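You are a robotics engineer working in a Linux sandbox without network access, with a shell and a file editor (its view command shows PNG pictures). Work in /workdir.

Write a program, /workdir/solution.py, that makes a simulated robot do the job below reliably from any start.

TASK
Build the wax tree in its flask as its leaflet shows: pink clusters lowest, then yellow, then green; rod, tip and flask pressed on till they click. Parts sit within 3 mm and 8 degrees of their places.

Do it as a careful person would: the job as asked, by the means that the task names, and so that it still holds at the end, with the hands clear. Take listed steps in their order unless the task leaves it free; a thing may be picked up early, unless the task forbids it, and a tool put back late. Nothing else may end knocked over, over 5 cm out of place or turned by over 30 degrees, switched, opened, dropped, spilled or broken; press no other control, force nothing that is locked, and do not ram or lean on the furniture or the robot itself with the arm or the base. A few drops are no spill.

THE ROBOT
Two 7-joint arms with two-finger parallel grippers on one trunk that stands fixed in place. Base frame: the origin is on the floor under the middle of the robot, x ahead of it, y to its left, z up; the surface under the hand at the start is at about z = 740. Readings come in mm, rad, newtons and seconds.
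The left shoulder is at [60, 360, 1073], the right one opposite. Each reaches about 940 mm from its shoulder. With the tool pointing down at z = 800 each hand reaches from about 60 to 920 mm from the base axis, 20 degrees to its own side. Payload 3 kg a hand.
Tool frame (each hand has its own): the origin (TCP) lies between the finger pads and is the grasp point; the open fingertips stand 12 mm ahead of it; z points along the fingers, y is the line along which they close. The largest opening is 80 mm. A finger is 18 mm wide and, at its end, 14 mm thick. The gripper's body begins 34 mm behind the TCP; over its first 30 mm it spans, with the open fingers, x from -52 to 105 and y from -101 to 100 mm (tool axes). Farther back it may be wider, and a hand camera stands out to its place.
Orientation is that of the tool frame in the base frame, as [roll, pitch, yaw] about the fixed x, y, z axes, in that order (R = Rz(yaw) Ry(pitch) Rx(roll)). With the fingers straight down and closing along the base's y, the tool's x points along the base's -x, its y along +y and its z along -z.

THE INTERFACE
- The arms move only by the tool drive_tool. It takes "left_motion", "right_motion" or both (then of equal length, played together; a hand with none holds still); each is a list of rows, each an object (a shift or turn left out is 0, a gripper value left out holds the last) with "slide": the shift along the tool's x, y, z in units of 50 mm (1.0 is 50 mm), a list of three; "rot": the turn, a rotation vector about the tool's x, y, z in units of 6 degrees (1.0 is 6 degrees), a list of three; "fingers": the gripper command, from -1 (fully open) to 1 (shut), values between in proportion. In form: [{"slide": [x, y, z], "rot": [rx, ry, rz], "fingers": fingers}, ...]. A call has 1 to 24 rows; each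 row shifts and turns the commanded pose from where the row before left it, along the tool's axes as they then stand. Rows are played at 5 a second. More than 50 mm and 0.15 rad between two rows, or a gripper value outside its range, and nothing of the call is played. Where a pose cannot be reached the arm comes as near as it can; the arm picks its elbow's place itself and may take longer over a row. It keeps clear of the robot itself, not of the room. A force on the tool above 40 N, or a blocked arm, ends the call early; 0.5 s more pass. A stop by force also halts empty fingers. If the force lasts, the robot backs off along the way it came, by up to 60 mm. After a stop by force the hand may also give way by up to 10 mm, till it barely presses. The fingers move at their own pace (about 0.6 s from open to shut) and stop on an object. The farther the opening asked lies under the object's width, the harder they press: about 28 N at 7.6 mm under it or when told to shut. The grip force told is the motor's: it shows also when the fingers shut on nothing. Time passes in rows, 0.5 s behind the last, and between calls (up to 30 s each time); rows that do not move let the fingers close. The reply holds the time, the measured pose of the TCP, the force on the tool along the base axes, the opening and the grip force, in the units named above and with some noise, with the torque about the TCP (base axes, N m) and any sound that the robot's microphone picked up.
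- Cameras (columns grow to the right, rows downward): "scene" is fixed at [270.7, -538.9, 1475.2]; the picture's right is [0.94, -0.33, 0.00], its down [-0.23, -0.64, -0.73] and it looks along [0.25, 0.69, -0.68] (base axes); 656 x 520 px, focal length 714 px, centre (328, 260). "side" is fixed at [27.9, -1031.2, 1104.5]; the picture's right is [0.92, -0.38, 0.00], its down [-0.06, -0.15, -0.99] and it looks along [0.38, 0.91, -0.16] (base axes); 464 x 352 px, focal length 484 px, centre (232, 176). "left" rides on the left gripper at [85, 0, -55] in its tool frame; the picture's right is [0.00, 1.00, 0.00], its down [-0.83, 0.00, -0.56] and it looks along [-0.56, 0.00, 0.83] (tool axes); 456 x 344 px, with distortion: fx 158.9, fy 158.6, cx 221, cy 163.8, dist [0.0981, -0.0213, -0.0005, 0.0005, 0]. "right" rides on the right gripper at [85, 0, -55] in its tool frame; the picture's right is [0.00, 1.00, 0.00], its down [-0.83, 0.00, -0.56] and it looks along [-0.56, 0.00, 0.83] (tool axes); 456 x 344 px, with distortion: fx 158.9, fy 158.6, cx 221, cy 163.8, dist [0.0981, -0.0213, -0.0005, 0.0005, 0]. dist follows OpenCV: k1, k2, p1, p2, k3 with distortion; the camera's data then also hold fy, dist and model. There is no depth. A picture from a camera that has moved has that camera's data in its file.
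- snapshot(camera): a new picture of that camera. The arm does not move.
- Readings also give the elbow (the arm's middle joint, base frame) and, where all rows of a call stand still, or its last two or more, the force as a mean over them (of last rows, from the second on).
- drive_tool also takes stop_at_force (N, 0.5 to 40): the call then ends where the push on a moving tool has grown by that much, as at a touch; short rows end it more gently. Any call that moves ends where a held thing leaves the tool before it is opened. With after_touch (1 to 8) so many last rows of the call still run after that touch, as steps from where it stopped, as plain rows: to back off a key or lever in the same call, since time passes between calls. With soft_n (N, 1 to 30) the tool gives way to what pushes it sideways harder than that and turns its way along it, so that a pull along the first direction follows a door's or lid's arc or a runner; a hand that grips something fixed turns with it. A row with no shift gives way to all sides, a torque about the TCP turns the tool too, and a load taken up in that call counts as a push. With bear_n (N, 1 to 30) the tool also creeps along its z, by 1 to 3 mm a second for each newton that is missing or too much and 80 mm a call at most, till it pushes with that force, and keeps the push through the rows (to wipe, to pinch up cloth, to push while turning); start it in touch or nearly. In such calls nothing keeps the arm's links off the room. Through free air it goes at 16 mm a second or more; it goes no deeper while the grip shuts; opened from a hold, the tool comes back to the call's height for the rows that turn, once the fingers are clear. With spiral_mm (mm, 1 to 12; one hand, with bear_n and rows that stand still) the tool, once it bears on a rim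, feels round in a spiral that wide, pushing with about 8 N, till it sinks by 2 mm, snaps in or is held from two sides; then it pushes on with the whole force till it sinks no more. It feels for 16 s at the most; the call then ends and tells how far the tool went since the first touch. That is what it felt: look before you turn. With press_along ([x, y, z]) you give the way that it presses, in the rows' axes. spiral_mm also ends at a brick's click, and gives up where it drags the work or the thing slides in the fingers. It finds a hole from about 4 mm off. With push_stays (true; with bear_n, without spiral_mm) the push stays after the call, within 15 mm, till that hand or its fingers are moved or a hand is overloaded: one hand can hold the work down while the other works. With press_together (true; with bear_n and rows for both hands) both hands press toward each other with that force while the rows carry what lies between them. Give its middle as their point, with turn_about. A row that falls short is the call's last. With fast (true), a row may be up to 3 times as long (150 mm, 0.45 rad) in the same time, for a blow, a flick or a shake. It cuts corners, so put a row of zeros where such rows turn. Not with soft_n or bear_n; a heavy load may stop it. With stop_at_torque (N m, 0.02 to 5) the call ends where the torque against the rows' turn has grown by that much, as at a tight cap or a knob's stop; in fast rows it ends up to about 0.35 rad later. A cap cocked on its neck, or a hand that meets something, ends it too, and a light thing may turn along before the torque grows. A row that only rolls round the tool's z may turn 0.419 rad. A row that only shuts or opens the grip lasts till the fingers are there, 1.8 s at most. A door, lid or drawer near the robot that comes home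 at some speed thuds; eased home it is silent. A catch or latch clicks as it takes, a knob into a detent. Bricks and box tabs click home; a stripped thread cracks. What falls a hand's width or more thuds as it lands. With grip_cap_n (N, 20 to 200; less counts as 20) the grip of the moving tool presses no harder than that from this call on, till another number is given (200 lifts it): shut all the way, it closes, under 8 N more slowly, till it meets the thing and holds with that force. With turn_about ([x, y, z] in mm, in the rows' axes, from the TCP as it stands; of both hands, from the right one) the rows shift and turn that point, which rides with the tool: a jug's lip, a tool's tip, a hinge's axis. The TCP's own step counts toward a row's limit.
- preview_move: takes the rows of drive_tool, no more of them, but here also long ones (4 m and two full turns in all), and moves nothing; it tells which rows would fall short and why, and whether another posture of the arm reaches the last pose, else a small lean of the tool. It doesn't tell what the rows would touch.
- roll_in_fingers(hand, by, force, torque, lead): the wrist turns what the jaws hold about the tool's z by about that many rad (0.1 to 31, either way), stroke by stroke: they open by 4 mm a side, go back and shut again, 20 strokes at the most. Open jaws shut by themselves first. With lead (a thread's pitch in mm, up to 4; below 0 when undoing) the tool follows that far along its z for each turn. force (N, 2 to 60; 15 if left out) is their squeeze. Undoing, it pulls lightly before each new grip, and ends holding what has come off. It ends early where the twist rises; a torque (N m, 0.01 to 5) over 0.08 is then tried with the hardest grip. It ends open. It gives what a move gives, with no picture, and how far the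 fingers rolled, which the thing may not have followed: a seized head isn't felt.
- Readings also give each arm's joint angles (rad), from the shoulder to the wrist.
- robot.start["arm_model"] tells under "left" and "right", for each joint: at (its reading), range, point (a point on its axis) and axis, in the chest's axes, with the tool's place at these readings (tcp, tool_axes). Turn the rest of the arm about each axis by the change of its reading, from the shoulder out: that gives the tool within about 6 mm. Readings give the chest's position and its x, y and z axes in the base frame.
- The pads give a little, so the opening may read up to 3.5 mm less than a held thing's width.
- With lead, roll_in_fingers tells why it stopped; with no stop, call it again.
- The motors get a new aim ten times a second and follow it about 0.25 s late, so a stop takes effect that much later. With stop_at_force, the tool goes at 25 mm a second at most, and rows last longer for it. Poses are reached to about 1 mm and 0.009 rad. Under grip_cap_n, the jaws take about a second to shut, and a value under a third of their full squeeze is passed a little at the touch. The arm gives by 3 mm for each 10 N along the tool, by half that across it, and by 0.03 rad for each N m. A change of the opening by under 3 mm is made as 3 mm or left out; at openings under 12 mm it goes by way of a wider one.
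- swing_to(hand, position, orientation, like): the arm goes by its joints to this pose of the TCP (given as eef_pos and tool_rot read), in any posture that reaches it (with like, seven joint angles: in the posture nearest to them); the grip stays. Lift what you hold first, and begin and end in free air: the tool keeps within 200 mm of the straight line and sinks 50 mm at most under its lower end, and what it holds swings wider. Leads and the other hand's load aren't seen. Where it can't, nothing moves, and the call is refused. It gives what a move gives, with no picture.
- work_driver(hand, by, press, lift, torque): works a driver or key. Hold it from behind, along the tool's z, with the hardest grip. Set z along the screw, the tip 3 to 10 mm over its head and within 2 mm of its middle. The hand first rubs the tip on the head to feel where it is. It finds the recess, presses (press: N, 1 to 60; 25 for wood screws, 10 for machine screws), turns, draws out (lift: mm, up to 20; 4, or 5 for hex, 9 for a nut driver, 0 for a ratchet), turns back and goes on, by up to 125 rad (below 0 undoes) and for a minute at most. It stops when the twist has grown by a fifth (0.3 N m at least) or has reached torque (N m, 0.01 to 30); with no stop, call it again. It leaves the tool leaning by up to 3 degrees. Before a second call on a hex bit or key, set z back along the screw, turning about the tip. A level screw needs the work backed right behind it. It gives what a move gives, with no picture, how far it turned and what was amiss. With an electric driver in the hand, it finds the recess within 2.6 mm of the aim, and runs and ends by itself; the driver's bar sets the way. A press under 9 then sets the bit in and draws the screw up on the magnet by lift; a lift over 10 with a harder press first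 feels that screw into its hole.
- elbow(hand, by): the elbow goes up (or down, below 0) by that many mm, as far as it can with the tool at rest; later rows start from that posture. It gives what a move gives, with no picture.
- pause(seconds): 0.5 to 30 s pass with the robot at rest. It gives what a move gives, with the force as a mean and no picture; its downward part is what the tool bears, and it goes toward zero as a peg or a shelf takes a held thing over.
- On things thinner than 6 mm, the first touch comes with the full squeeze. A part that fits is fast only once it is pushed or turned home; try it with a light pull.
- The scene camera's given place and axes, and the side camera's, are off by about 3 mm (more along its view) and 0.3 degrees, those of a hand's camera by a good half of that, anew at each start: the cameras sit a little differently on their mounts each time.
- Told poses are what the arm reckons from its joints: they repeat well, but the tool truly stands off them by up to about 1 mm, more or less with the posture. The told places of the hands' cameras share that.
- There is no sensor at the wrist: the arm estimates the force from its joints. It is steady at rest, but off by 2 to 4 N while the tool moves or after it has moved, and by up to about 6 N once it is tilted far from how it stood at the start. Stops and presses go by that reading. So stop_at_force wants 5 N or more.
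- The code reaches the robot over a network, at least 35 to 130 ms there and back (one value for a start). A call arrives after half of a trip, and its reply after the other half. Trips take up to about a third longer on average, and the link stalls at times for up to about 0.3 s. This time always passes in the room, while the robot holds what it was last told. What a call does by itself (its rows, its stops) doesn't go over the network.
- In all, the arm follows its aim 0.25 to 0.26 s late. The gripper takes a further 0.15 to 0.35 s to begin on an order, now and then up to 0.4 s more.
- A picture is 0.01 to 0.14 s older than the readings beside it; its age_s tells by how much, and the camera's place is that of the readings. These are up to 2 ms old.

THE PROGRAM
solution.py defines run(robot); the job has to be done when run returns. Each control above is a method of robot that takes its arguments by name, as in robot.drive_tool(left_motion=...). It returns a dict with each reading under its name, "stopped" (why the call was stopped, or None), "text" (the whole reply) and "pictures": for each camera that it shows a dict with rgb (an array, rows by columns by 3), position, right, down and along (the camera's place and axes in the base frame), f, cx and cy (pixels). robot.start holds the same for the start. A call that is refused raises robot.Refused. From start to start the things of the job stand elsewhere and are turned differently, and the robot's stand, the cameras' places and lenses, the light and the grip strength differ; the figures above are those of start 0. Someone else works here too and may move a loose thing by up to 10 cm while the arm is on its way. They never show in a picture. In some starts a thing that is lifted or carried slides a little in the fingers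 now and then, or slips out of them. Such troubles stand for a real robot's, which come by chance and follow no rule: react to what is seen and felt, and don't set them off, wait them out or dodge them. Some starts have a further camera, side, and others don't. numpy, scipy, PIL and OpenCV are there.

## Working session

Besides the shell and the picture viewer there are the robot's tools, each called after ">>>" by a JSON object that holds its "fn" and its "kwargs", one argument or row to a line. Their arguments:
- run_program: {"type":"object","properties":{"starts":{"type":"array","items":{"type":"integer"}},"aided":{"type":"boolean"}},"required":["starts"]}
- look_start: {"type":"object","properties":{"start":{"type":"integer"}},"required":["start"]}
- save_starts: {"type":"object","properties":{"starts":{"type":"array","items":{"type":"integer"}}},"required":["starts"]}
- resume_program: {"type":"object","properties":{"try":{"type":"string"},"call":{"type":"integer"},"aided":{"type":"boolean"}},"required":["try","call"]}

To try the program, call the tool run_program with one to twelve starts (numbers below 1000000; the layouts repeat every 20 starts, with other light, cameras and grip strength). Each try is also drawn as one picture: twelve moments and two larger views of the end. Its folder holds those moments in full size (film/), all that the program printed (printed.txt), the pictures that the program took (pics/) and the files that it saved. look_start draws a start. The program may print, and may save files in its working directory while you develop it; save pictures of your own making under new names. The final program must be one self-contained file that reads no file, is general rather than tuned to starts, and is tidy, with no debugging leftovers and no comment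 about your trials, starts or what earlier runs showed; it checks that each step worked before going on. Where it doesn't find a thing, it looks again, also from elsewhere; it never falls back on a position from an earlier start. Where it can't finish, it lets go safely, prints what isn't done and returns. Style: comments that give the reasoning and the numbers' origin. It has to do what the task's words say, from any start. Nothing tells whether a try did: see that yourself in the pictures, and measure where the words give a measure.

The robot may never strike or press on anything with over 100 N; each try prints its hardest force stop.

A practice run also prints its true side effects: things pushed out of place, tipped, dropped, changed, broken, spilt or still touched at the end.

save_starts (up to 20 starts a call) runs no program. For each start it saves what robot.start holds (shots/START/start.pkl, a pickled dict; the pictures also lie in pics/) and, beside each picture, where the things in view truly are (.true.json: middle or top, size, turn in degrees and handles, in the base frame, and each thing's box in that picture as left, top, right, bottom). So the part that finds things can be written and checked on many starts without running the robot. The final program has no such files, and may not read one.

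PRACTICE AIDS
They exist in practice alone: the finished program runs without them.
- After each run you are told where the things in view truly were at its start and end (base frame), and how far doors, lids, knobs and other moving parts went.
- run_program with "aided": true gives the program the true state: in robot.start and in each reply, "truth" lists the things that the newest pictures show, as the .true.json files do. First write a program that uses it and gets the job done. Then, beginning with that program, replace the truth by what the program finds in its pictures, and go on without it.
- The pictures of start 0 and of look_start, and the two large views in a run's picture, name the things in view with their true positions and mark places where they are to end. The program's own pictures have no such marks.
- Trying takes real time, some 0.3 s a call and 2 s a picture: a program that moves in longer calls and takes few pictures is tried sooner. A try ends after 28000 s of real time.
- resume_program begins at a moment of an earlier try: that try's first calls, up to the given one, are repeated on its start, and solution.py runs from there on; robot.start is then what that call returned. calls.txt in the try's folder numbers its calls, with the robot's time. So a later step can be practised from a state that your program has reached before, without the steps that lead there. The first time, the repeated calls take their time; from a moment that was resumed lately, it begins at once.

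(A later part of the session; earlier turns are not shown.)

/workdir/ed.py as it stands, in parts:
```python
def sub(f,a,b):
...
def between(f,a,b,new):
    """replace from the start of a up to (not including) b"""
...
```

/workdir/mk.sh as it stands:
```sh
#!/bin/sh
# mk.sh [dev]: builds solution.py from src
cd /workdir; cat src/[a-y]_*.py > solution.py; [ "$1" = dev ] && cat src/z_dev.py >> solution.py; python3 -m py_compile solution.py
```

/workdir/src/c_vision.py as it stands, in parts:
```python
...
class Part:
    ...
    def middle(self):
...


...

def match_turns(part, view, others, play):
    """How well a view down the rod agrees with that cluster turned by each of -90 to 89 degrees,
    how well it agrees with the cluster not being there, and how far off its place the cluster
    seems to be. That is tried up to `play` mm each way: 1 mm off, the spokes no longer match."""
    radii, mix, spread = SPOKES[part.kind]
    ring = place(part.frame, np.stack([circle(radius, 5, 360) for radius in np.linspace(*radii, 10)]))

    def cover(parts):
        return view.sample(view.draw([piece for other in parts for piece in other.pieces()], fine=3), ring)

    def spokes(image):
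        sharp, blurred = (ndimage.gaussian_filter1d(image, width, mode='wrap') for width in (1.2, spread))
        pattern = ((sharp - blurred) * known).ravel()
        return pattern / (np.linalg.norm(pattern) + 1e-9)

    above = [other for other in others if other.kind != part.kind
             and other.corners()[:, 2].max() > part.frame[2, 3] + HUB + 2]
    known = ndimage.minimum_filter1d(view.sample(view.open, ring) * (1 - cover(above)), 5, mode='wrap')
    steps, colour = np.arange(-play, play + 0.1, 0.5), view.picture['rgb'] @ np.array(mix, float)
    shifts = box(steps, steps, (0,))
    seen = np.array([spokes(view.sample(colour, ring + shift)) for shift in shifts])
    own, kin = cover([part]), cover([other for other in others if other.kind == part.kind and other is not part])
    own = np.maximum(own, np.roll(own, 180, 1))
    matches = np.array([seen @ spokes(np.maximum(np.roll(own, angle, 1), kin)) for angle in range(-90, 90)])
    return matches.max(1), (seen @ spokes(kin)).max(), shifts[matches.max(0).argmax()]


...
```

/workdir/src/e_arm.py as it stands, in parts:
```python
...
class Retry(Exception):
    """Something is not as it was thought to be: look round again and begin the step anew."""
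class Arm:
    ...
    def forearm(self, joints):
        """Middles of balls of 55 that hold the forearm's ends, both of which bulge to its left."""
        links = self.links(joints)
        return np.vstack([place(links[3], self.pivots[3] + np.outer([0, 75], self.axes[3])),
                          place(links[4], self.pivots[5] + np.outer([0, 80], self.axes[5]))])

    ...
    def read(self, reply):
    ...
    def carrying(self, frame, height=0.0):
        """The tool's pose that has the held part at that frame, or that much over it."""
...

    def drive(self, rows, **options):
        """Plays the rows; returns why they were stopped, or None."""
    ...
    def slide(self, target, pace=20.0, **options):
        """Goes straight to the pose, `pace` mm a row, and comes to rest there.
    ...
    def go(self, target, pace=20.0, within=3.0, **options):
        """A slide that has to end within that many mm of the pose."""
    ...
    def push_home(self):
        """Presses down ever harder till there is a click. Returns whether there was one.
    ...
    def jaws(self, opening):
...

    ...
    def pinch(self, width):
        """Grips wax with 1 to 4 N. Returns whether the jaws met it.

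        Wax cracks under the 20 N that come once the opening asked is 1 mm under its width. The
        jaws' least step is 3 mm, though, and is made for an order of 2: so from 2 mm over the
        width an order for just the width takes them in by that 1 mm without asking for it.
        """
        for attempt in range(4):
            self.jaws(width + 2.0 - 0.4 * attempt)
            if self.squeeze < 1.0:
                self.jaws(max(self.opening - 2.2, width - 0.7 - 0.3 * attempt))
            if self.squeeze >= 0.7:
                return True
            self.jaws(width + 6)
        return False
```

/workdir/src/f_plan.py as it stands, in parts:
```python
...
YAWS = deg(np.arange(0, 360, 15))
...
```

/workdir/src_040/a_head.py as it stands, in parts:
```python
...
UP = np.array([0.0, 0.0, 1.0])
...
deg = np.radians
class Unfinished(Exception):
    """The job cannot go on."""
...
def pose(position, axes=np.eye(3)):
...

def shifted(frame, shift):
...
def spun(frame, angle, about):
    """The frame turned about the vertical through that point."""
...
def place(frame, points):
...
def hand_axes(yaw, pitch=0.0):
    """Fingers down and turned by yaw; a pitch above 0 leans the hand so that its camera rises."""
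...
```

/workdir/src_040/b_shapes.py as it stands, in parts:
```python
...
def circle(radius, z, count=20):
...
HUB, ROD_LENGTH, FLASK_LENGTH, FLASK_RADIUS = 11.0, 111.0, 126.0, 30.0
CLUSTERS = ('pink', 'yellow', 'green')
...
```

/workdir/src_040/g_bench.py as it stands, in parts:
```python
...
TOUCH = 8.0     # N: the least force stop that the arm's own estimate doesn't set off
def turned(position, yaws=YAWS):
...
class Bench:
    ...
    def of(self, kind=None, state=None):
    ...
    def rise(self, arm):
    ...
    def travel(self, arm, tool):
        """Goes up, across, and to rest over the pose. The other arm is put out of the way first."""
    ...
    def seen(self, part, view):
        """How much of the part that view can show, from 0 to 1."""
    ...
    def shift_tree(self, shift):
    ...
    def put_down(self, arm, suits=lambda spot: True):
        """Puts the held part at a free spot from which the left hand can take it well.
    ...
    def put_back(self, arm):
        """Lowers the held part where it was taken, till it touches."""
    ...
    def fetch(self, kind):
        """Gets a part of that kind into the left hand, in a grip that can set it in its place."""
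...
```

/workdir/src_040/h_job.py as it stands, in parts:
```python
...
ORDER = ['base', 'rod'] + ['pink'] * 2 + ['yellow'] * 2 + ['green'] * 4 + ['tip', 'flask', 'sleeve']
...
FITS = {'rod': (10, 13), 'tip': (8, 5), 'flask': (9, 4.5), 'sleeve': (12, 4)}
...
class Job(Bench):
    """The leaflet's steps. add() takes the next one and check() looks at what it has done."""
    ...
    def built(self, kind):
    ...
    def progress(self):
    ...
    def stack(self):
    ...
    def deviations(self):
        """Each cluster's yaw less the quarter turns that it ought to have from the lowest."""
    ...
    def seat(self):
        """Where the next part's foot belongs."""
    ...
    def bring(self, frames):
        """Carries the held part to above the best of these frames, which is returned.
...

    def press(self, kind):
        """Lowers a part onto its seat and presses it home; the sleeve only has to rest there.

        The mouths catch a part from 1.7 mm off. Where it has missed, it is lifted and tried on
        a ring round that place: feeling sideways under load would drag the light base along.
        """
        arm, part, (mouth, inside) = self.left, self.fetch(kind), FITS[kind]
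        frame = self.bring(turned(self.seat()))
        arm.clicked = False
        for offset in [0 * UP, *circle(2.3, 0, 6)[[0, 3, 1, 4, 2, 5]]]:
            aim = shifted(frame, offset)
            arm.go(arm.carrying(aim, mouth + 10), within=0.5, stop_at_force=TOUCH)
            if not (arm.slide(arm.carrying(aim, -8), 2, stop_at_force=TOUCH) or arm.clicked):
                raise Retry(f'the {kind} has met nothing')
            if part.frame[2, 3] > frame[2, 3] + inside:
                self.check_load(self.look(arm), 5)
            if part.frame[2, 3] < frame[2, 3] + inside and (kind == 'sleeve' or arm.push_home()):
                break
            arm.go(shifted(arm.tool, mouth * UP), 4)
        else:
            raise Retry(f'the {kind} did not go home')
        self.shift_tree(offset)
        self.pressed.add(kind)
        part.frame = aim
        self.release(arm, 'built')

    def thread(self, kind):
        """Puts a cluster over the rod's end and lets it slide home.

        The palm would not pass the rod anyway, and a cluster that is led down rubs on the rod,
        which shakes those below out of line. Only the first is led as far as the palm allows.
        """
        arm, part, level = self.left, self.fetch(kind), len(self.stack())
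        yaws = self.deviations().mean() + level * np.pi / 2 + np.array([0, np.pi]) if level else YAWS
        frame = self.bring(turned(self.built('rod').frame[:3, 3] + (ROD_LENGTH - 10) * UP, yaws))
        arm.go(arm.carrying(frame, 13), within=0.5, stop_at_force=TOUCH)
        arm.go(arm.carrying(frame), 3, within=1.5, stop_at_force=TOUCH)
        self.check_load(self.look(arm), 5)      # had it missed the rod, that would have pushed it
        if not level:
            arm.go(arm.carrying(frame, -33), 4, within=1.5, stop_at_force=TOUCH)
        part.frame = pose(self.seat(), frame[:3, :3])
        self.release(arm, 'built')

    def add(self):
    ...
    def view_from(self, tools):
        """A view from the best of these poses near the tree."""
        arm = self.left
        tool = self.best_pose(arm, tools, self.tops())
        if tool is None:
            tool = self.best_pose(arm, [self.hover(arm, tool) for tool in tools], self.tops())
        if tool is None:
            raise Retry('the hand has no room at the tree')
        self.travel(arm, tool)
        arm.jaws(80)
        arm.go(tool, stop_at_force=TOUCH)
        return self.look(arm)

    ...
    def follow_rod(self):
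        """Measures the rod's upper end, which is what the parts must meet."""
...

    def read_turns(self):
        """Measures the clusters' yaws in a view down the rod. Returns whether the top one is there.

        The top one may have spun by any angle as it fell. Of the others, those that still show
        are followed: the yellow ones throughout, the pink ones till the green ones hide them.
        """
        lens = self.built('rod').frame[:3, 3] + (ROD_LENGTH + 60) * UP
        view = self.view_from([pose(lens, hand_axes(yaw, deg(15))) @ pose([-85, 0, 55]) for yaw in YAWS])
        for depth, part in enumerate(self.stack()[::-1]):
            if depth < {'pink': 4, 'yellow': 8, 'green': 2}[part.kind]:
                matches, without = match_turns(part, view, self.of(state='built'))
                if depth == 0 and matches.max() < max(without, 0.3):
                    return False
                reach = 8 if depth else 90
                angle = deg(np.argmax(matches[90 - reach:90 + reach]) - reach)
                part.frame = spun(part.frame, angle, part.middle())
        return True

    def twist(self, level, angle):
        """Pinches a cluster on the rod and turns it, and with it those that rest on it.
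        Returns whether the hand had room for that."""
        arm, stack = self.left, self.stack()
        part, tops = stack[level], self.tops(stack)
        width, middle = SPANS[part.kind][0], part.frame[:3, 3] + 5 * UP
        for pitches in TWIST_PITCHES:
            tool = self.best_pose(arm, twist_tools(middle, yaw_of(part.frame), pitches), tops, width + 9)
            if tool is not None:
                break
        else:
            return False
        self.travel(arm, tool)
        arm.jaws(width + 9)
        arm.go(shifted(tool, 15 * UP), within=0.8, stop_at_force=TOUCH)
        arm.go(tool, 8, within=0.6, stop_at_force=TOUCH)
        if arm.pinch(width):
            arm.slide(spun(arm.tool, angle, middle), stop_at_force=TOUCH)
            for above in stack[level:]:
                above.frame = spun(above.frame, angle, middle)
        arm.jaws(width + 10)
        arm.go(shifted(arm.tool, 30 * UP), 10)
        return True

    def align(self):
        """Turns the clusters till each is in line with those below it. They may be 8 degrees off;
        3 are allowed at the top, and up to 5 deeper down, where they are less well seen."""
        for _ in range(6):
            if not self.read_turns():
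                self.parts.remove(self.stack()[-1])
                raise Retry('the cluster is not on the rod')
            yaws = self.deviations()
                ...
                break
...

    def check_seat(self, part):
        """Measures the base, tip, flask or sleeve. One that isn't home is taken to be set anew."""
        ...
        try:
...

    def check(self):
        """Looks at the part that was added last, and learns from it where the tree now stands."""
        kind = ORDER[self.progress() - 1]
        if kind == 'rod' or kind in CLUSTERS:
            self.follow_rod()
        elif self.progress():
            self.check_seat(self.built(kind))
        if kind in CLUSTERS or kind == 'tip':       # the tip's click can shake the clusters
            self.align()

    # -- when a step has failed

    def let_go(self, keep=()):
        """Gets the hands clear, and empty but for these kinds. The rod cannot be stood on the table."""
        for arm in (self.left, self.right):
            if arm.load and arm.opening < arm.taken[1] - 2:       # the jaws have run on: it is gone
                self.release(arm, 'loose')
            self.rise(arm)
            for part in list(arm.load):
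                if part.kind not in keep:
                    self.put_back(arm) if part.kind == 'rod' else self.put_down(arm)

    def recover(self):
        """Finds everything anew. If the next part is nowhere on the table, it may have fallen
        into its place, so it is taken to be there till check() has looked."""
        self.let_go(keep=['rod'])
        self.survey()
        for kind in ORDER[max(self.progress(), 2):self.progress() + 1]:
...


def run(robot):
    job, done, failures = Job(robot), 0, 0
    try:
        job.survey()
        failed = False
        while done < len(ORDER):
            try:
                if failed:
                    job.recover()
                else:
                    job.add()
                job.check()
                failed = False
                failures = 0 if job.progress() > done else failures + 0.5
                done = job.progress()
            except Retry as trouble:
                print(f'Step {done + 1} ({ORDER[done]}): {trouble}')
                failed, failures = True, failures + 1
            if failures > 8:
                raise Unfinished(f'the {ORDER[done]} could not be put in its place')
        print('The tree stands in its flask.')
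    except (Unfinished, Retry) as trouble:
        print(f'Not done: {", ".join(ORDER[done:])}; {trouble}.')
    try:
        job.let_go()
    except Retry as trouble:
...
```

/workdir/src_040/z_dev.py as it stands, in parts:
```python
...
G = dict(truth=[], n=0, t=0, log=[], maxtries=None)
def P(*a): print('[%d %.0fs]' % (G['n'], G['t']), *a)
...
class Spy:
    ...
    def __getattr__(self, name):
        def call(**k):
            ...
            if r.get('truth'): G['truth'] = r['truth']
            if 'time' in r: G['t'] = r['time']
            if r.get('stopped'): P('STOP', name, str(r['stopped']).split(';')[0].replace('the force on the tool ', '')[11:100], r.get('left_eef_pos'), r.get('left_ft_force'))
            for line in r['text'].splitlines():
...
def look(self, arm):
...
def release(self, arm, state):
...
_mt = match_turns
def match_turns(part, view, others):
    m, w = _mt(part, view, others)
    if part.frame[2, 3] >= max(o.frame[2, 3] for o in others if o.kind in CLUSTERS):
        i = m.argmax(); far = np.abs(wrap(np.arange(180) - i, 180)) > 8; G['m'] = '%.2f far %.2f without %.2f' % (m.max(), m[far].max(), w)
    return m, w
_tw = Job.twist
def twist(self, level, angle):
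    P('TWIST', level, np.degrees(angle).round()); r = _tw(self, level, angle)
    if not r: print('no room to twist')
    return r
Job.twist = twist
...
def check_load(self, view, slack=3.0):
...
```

```bash
cd /workdir; python3 - <<'E'
from ed import *
sub('e_arm.py','np.outer([0, 75], self.axes[3])','np.outer([0, 85], self.axes[3])')
between('h_job.py','    def press(self, kind):','    def thread(','''    def press(self, kind):
        """Lowers a part onto its seat and presses it home; the sleeve only has to rest there.

        The flask's seat is tight and low, so it is felt for in a spiral. The others catch their
        part from 1.7 mm off, but sideways force would drag or tip the light base: where such a
        part has missed, it is lifted and tried on a ring round that place.
        """
        arm, part, (mouth, inside) = self.left, self.fetch(kind), FITS[kind]
        frame = self.bring(turned(self.seat()))

        def missed():
            return part.frame[2, 3] > frame[2, 3] + inside

        arm.clicked = False
        for offset in [0 * UP, *circle(2.3, 0, 6)[[0, 3, 1, 4, 2, 5]]]:
            aim = shifted(frame, offset)
            arm.go(arm.carrying(aim, mouth + 10), within=0.5, stop_at_force=TOUCH)
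            if not (arm.slide(arm.carrying(aim, -8), 2, stop_at_force=TOUCH) or arm.clicked):
                raise Retry(f'the {kind} has met nothing')
            if missed():
                self.check_load(self.look(arm), 5)      # or has it only slid down in the fingers?
            if missed() and kind == 'flask':
                arm.drive([{}] * 3, bear_n=10, spiral_mm=3)
            if not missed() and (kind == 'sleeve' or arm.push_home()):
                break
            arm.go(shifted(arm.tool, mouth * UP), 4)
        else:
            raise Retry(f'the {kind} did not go home')
        self.shift_tree(offset)
        self.pressed.add(kind)
        part.frame = aim
        self.release(arm, 'built')

''')
between('h_job.py','    def read_turns(self):','    def twist(','''    def read_turns(self):
        """Measures the clusters' yaws in a view down the rod. Returns whether the top one is there.

        The top one may have spun by any angle as it fell; it matches by 0.6 to 0.9, which is 0.3
        more than without it. The others are followed for as long as enough of them shows.
        """
        lens = self.built('rod').frame[:3, 3] + (ROD_LENGTH + 60) * UP
        view = self.view_from([pose(lens, hand_axes(yaw, deg(15))) @ pose([-85, 0, 55]) for yaw in YAWS])
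        for depth, part in enumerate(self.stack()[::-1]):
            if depth < {'pink': 3, 'yellow': 8, 'green': 2}[part.kind]:
                reach, play = (8, 0) if depth else (90, 2.5)
                matches, without, shift = match_turns(part, view, self.of(state='built'), play)
                if depth == 0 and matches.max() < max(without + 0.15, 0.45):
                    return False
                view.position = view.position - shift
                angle = deg(np.argmax(matches[90 - reach:90 + reach]) - reach)
                part.frame = spun(part.frame, angle, part.middle())
        return True

''')
sub('h_job.py','''        """Pinches a cluster on the rod and turns it, and with it those that rest on it.
        Returns whether the hand had room for that."""''','''        """Pinches a cluster on the rod and turns it, and with it those that rest on it."""''')
sub('h_job.py','''        else:
            return False
        self.travel(arm, tool)
        arm.jaws(width + 9)''','''        else:
            return
        self.travel(arm, tool)
        arm.jaws(width + 9)''')
sub('h_job.py','''        arm.go(shifted(arm.tool, 30 * UP), 10)
        return True
''','''        arm.go(shifted(arm.tool, 30 * UP), 10)
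''')
between('h_job.py','    def align(self):','    def check_seat(','''    def align(self, allowed):
        """Turns the lowest cluster that is more than `allowed` degrees out of line with those
        below it, or up to 5 deeper down, where it is less well seen. Returns whether none was."""
        if not self.read_turns():
            self.parts.remove(self.stack()[-1])
            raise Retry('the cluster is not on the rod')
        yaws = self.deviations()
        for level in range(1, len(yaws)):
            error, depth = yaws[level] - yaws[:level].mean(), len(yaws) - 1 - level
            if abs(error) > deg(max(allowed, min(3 + depth / 2, 5))):
                self.twist(level, -error)
                return False
        return True

''')
between('h_job.py','    def check(self):','    # -- when a step','''    def check(self):
        """Looks at the part that was added last, and learns from it where the tree now stands.
        The tip's click can shake the clusters, and turning one can drag the base. The task allows
        8 degrees, which are drawn on where turning does not help."""
        kind = ORDER[self.progress() - 1]
        for allowed in (3, 3, 3, 4, 5, 6, 7):
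            if kind == 'rod' or kind in CLUSTERS:
                self.follow_rod()
            elif self.of(kind, 'built'):
                self.check_seat(self.built(kind))
            if kind not in (*CLUSTERS, 'tip') or self.align(allowed):
                return
        raise Retry('a cluster stays out of line')

''')
between('h_job.py','    def let_go(self','    def recover(','''    def let_go(self, keep=()):
        """Gets the hands clear, and empty but for these kinds."""
        for arm in (self.left, self.right):
            if arm.load and arm.opening < arm.taken[1] - 2:       # the jaws have run on: it is gone
                self.release(arm, 'loose')
            if arm is self.left and arm.joints[2] > 0.4:           # the elbow is out toward the wall
                arm.read(self.robot.elbow(hand=arm.side, by=60))
            self.rise(arm)
            kinds = [part.kind for part in arm.load if part.kind not in keep]
            if kinds == ['rod']:        # it cannot be stood on the table
                self.put_back(arm)
            elif kinds:
                self.put_down(arm)

''')
between('h_job.py','def run(robot):',None,'''def run(robot):
    job, done, tries, lost = Job(robot), 0, 0, True
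    try:
        while done < len(ORDER):
            try:
                if lost:
                    job.recover()
                else:
                    job.add()
                job.check()
                lost, tries = False, 0 if job.progress() > done else tries + 1
                done = job.progress()
            except Retry as trouble:
                print(f'Step {done + 1} ({ORDER[done]}): {trouble}.')
                lost, tries = True, tries + 1
            if tries > 14:
                raise Unfinished(f'the {ORDER[done]} could not be put in its place')
        print('The tree stands in its flask.')
    except Unfinished as trouble:
        print(f'Not done: {", ".join(ORDER[done:])}; {trouble}.')
    try:
        job.let_go()
    except Retry as trouble:
        print(f'The hands could not be cleared: {trouble}.')
''')
sub('z_dev.py','''def match_turns(part, view, others):
    m, w = _mt(part, view, others)''','''def match_turns(part, view, others, play):
    m, w, s = _mt(part, view, others, play)''')
sub('z_dev.py',"""without %.2f' % (m.max(), m[far].max(), w)
    return m, w""","""without %.2f shift %s' % (m.max(), m[far].max(), w, s[:2])
    return m, w, s""")
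sub('z_dev.py','''    P('TWIST', level, np.degrees(angle).round()); r = _tw(self, level, angle)
    if not r: print('no room to twist')
    return r''','''    P('TWIST', level, np.degrees(angle).round()); n = G['n']; _tw(self, level, angle)
    if G['n'] == n: print('no room to twist')''')
sub('z_dev.py',"""r.get('left_eef_pos'), r.get('left_ft_force'))""","""r.get('left_eef_pos'), r.get('left_ft_force'), r.get('left_joint angles') if 'blocked' in r['stopped'] else '')""")
sub('z_dev.py',"""            if 'time' in r: G['t'] = r['time']""","""            if 'time' in r: G['t'] = r['time']
            if k.get('spiral_mm'): print('spiral at', G['n'], r['left_eef_pos'], str(r['stopped'])[29:70])""")
E
cat t15.py; cat t8.py | head -50
```

```text
# flask stand-up plan over the layouts (tree built at the base)
from t8 import *
from multiprocessing import Pool
L=pickle.load(open('layouts.pkl','rb'))
def one(n):
    t0=time.time(); r,room=mkroom(n,L[n]); J=Job(r); J.room=room; J.left.wall=room.walls[0,3]; J.parts=tparts(L[n])
    base=J.of('base')[0]; out='%d '%n
    if not J.suits(base.frame[:3,3]):
        J.left.tool=base.frame.copy(); base.state='held'
        spot=next(s for s in J.free_spots() if J.suits(s)); base.frame=pose(spot); out+='base->%s '%spot[:2]
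    rod=J.of('rod')[0]; keep=rod.frame; base.state='built'
    rod.frame=pose(base.frame[:3,3]+[0,-90,0])@LYING['rod']; g=next(grips(rod)); J.left.load={rod:g.hold}; rod.state='held'; J.left.opening=10
    fr=[f for f in turned(J.seat()) if J.setting(J.left,[f],[base]) is not None]; out+='level-hand %d '%len(fr); J.left.load={}; rod.state='loose'
    for i,p in enumerate(J.parts):
        if p.kind not in('flask','sleeve'): p.state='built'; p.frame=pose(base.frame[:3,3]+UP*dict(base=0,rod=6,tip=109).get(p.kind,60))
    fl=J.of('flask')[0]
    for k in range(3):
        ch=J.choose([fl])
        if ch is None: out+='NONE blocker %s'%(J.blocker([fl]) and J.blocker([fl])[1].kind); break
        arm,_,g=ch; out+='%s%.0f '%(arm.side[0],g.cost)
        if g.arc():
            fl.frame=pose([*(g.arc()[-1]@g.hold)[:2,3],740]); c=J.choose([fl]); out+='stood %s'%(c and '%s%.0f'%(c[0].side[0],c[2].cost)); break
        arm.tool=g.tool(); arm.load={fl:g.hold}; fl.state='held'; arm.opening=60; tops=J.tops()
        rest=LYING['flask'] if abs(g.hold[2,2])<.3 else np.eye(4)
        handy=lambda frame: any(grip_gap(J.left,q,room,tops)>6 for q in grips(Part('flask',frame)) if q.good and q.cost<12)
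        for i,spot in enumerate(J.free_spots()):
            f=J.setting(arm,[f@rest for f in turned(spot)],allowed=handy)
            if f is not None: break
        out+='lay@%d %s '%(i,spot[:2]); fl.frame=f; fl.state='loose'; arm.load={}
    return out+' %.0fs'%(time.time()-t0)
if __name__=='__main__':
    for o in Pool(4).map(one,range(20)): print(o)
exec(open('tb.py').read())
class R: pass
RM=pickle.load(open('rooms.pkl','rb'))
def mkroom(n,T):
    s=pickle.load(open(f'shots/{n}/start.pkl','rb')); r=R(); r.start=s
    rod=[p for p in tparts(T) if p.kind=='rod'][0].middle()
    room=Room.__new__(Room); room.front=rod[0]-318; room.left=rod[1]+512; room.foot=np.poly1d([0,rod[0]+(130 if n==7 else 146)])
    face=np.array([-1,0,1/np.tan(LEAFLET_SLOPE)])
    room.walls=np.array([[0,-1,0,room.left+15],np.append(face,room.foot[0]-face[2]*TABLE)/np.linalg.norm(face)])
    g=lambda x0,x1,y0,y1,z:[(rod[0]+x,rod[1]+y,z) for x in np.arange(x0,x1+1,5) for y in np.arange(y0,y1+1,5)]
    room.things=np.array(g(-25,25,-25,25,765)+g(-50,25,-390,-262,835)+g(-210,-85,-365,-235,775),float)
    if n in RM: room.__dict__.update(RM[n])
    return r,room
if __name__=='__main__':
  L=pickle.load(open('layouts.pkl','rb'))
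  for n in range(20):
    t0=time.time(); r,room=mkroom(n,L[n]); arms=[Arm(r,'left'),Arm(r,'right')]; P=tparts(L[n]); out=''; arms[0].wall=room.walls[0,3]
    base=[p for p in P if p.kind=='base'][0]
    for k in ['rod','pink','pink','yellow','yellow']+['green']*4+['tip','flask','sleeve']:
        best=None
        opts=[(g.cost+40*i,(arm,p,g)) for i,arm in enumerate(arms) for p in P if p.kind==k and p.state=='loose' for g in grips(p)]
        tops={p:np.vstack([room.things]+[q.corners() for q in P if q is not p]) for p in P}
        gap=lambda o:clearance(o[0],o[2].tool(),o[2].opening,{},room,tops[o[1]])
        b=cheapest(opts,lambda *o:gap(o))
        p=b[1] if b else [p for p in P if p.kind==k and p.state=='loose'][0]
        out+=' %s:%s'%(k[0]+k[-1],'NONE' if b is None else '%s%.0f/%.0f'%('R'*(b[0].side=='right'),b[2].cost,min(99,gap(b))))
        if b is None:
            print('   ',k,p.middle(),np.degrees(yaw_of(p.frame)).round(),sorted([(round(gap(o),1),o[0].side[0],round(c)) for c,o in opts if gap(o)>-1e9],reverse=True)[:5],'unblock by',[q.kind for q in P if q is not p and any(clearance(o[0],o[2].tool(),o[2].opening,{},room,np.vstack([room.things]+[x.corners() for x in P if x is not p and x is not q and not(q.state==x.state=='built')]))>0 for c,o in opts) and (q.state=='loose' or q.kind=='rod')])
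        p.state='built'; p.frame=pose(base.frame[:3,3]+UP*dict(rod=6,tip=109,flask=6,sleeve=120).get(k,60))
    print(n,out,round(time.time()-t0,1))
```

```bash
cd /workdir; sed -i 's/Pool(4)/Pool(2)/' t15.py; time python3 t15.py; time python3 t8.py 2>&1 | cut -c1-200
```

```text
0 base->[350. -90.] level-hand 5 l35 lay@0 [390. 110.] l11 stood l0 1s
1 base->[670. 230.] level-hand 2 r35 lay@0 [570.  70.] l9 stood l0 4s
2 base->[450. -50.] level-hand 6 l38 lay@4 [550. 270.] l9 stood l0 4s
3 base->[370.  50.] level-hand 10 l35 lay@0 [450. 230.] l11 stood l0 1s
4 base->[490. 330.] level-hand 9 l35 lay@0 [490. 110.] l9 stood l0 1s
5 level-hand 10 l35 lay@0 [390.  30.] l9 stood l0 1s
6 level-hand 6 l48 lay@0 [590. 130.] l13 stood l0 2s
7 base->[650. 350.] level-hand 2 l13 stood l0 1s
8 base->[330.  70.] level-hand 9 l9 stood l0 1s
9 base->[490. 330.] level-hand 5 l35 lay@0 [390. -70.] l9 stood l0 1s
10 level-hand 4 l35 lay@0 [430.  10.] l9 stood l0 1s
11 base->[330. -90.] level-hand 6 l18 stood l0 1s
12 base->[630. 150.] level-hand 4 l35 lay@0 [430. 110.] l9 stood l0 1s
13 base->[530. 130.] level-hand 6 l35 lay@0 [530. -90.] l9 stood l0 1s
14 level-hand 9 l39 lay@0 [630. 290.] l9 stood l0 1s
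15 level-hand 15 l35 lay@0 [630. 250.] l9 stood l0 1s
16 level-hand 16 l39 lay@0 [650. 210.] l9 stood l0 1s
17 level-hand 16 l35 lay@6 [510. 210.] l9 stood l0 6s
18 level-hand 9 l39 lay@0 [530. 250.] l9 stood l0 1s
19 base->[650. 330.] level-hand 4 l40 lay@0 [570.  70.] l9 stood l0 1s
0  rd:0/95 pk:0/25 pk:3/9 yw:0/23 yw:0/17 gn:0/22 gn:0/13 gn:0/41 gn:22/23 tp:0/13 fk:13/10 se:0/21 0.5
1  rd:0/99 pk:0/18 pk:3/14 yw:0/19 yw:0/10 gn:0/41 gn:0/41 gn:0/41 gn:2/14 tp:0/42 fk:17/7 se:0/54 0.6
2  rd:0/93 pk:0/18 pk:0/7 yw:0/23 yw:0/26 gn:0/41 gn:0/41 gn:0/41 gn:0/41 tp:0/42 fk:13/19 se:0/54 0.4
3  rd:0/93 pk:0/41 pk:24/35 yw:2/25 yw:6/4 gn:0/41 gn:0/41 gn:0/41 gn:0/21 tp:0/9 fk:17/3 se:0/21 0.7
4  rd:0/93 pk:0/13 pk:3/41 yw:2/12 yw:22/38 gn:0/41 gn:0/41 gn:0/16 gn:0/41 tp:0/42 fk:11/13 se:0/54 0.4
5  rd:0/98 pk:0/11 pk:3/35 yw:0/18 yw:0/34 gn:0/17 gn:0/41 gn:2/41 gn:4/12 tp:0/7 fk:11/22 se:23/36 0.6
6  rd:0/93 pk:0/15 pk:0/25 yw:0/41 yw:2/16 gn:0/41 gn:0/27 gn:0/41 gn:4/2 tp:0/42 fk:17/7 se:0/14 0.6
    tip [631.    68.   746.15] -11.0 [(np.float64(-0.1), 'l', 26), (np.float64(-0.9), 'r', 40), (np.float64(-0.9), 'l', 0), (np.float64(-0.9), 'l', 0), (np.float64(-1.0), 'r', 63)] unblock by ['flask'
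7  rd:0/20 pk:3/11 pk:3/8 yw:0/41 yw:2/1 gn:0/41 gn:0/10 gn:2/11 gn:24/23 tp:NONE fk:9/8 se:0/18 16.2
8  rd:0/93 pk:0/16 pk:26/25 yw:0/17 yw:0/9 gn:0/34 gn:0/41 gn:4/12 gn:24/12 tp:0/10 fk:9/19 se:0/54 0.7
    tip [656.    13.   746.15] -133.0 [(np.float64(-0.8), 'r', 63), (np.float64(-0.8), 'l', 23), (np.float64(-1.7), 'l', 26), (np.float64(-1.9), 'r', 63), (np.float64(-1.9), 'l', 23)] unblock by ['fla
9  rd:0/94 pk:0/19 pk:3/9 yw:0/41 yw:0/41 gn:0/41 gn:0/30 gn:0/41 gn:4/21 tp:NONE fk:11/17 se:0/41 11.1
10  rd:0/93 pk:0/20 pk:3/18 yw:0/40 yw:2/16 gn:0/41 gn:0/41 gn:0/4 gn:24/33 tp:23/36 fk:11/12 se:0/11 0.5
11  rd:0/99 pk:23/9 pk:24/35 yw:2/1 yw:28/7 gn:0/37 gn:0/40 gn:4/12 gn:26/25 tp:23/4 fk:20/8 se:0/29 1.6
12  rd:0/93 pk:0/14 pk:3/15 yw:0/41 yw:0/25 gn:0/25 gn:0/41 gn:0/39 gn:0/41 tp:0/18 fk:13/41 se:0/54 0.4
13  rd:0/99 pk:3/18 pk:26/1 yw:0/10 yw:22/5 gn:0/12 gn:0/41 gn:0/41 gn:23/18 tp:0/18 fk:17/25 se:0/11 1.3
14  rd:0/94 pk:0/39 pk:0/9 yw:0/28 yw:0/8 gn:0/21 gn:0/17 gn:0/24 gn:4/13 tp:0/14 fk:20/7 se:0/54 0.5
15  rd:0/93 pk:0/41 pk:0/41 yw:0/35 yw:2/16 gn:0/32 gn:0/17 gn:4/17 gn:0/5 tp:0/22 fk:20/6 se:0/54 0.6
16  rd:0/99 pk:0/41 pk:3/32 yw:0/41 yw:0/17 gn:0/18 gn:0/41 gn:0/28 gn:4/0 tp:0/10 fk:20/0 se:0/30 0.8
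17  rd:0/93 pk:0/24 pk:23/36 yw:0/16 yw:0/8 gn:0/41 gn:0/14 gn:0/41 gn:4/12 tp:26/19 fk:13/6 se:0/54 0.6
18  rd:0/20 pk:24/35 pk:26/25 yw:0/41 yw:2/20 gn:0/41 gn:0/41 gn:0/9 gn:23/24 tp:0/42 fk:39/21 se:0/11 0.5
19  rd:0/88 pk:0/37 pk:0/6 yw:0/31 yw:0/21 gn:0/10 gn:0/41 gn:0/41 gn:0/41 tp:0/10 fk:13/6 se:0/54 0.5
real	0m18.603s
user	0m31.336s
sys	0m0.269s

real	0m40.080s
user	0m39.480s
sys	0m0.165s
```

```bash
cd /workdir; ./mk.sh dev; python3 -c "import solution"
```

```text
(no output)
```

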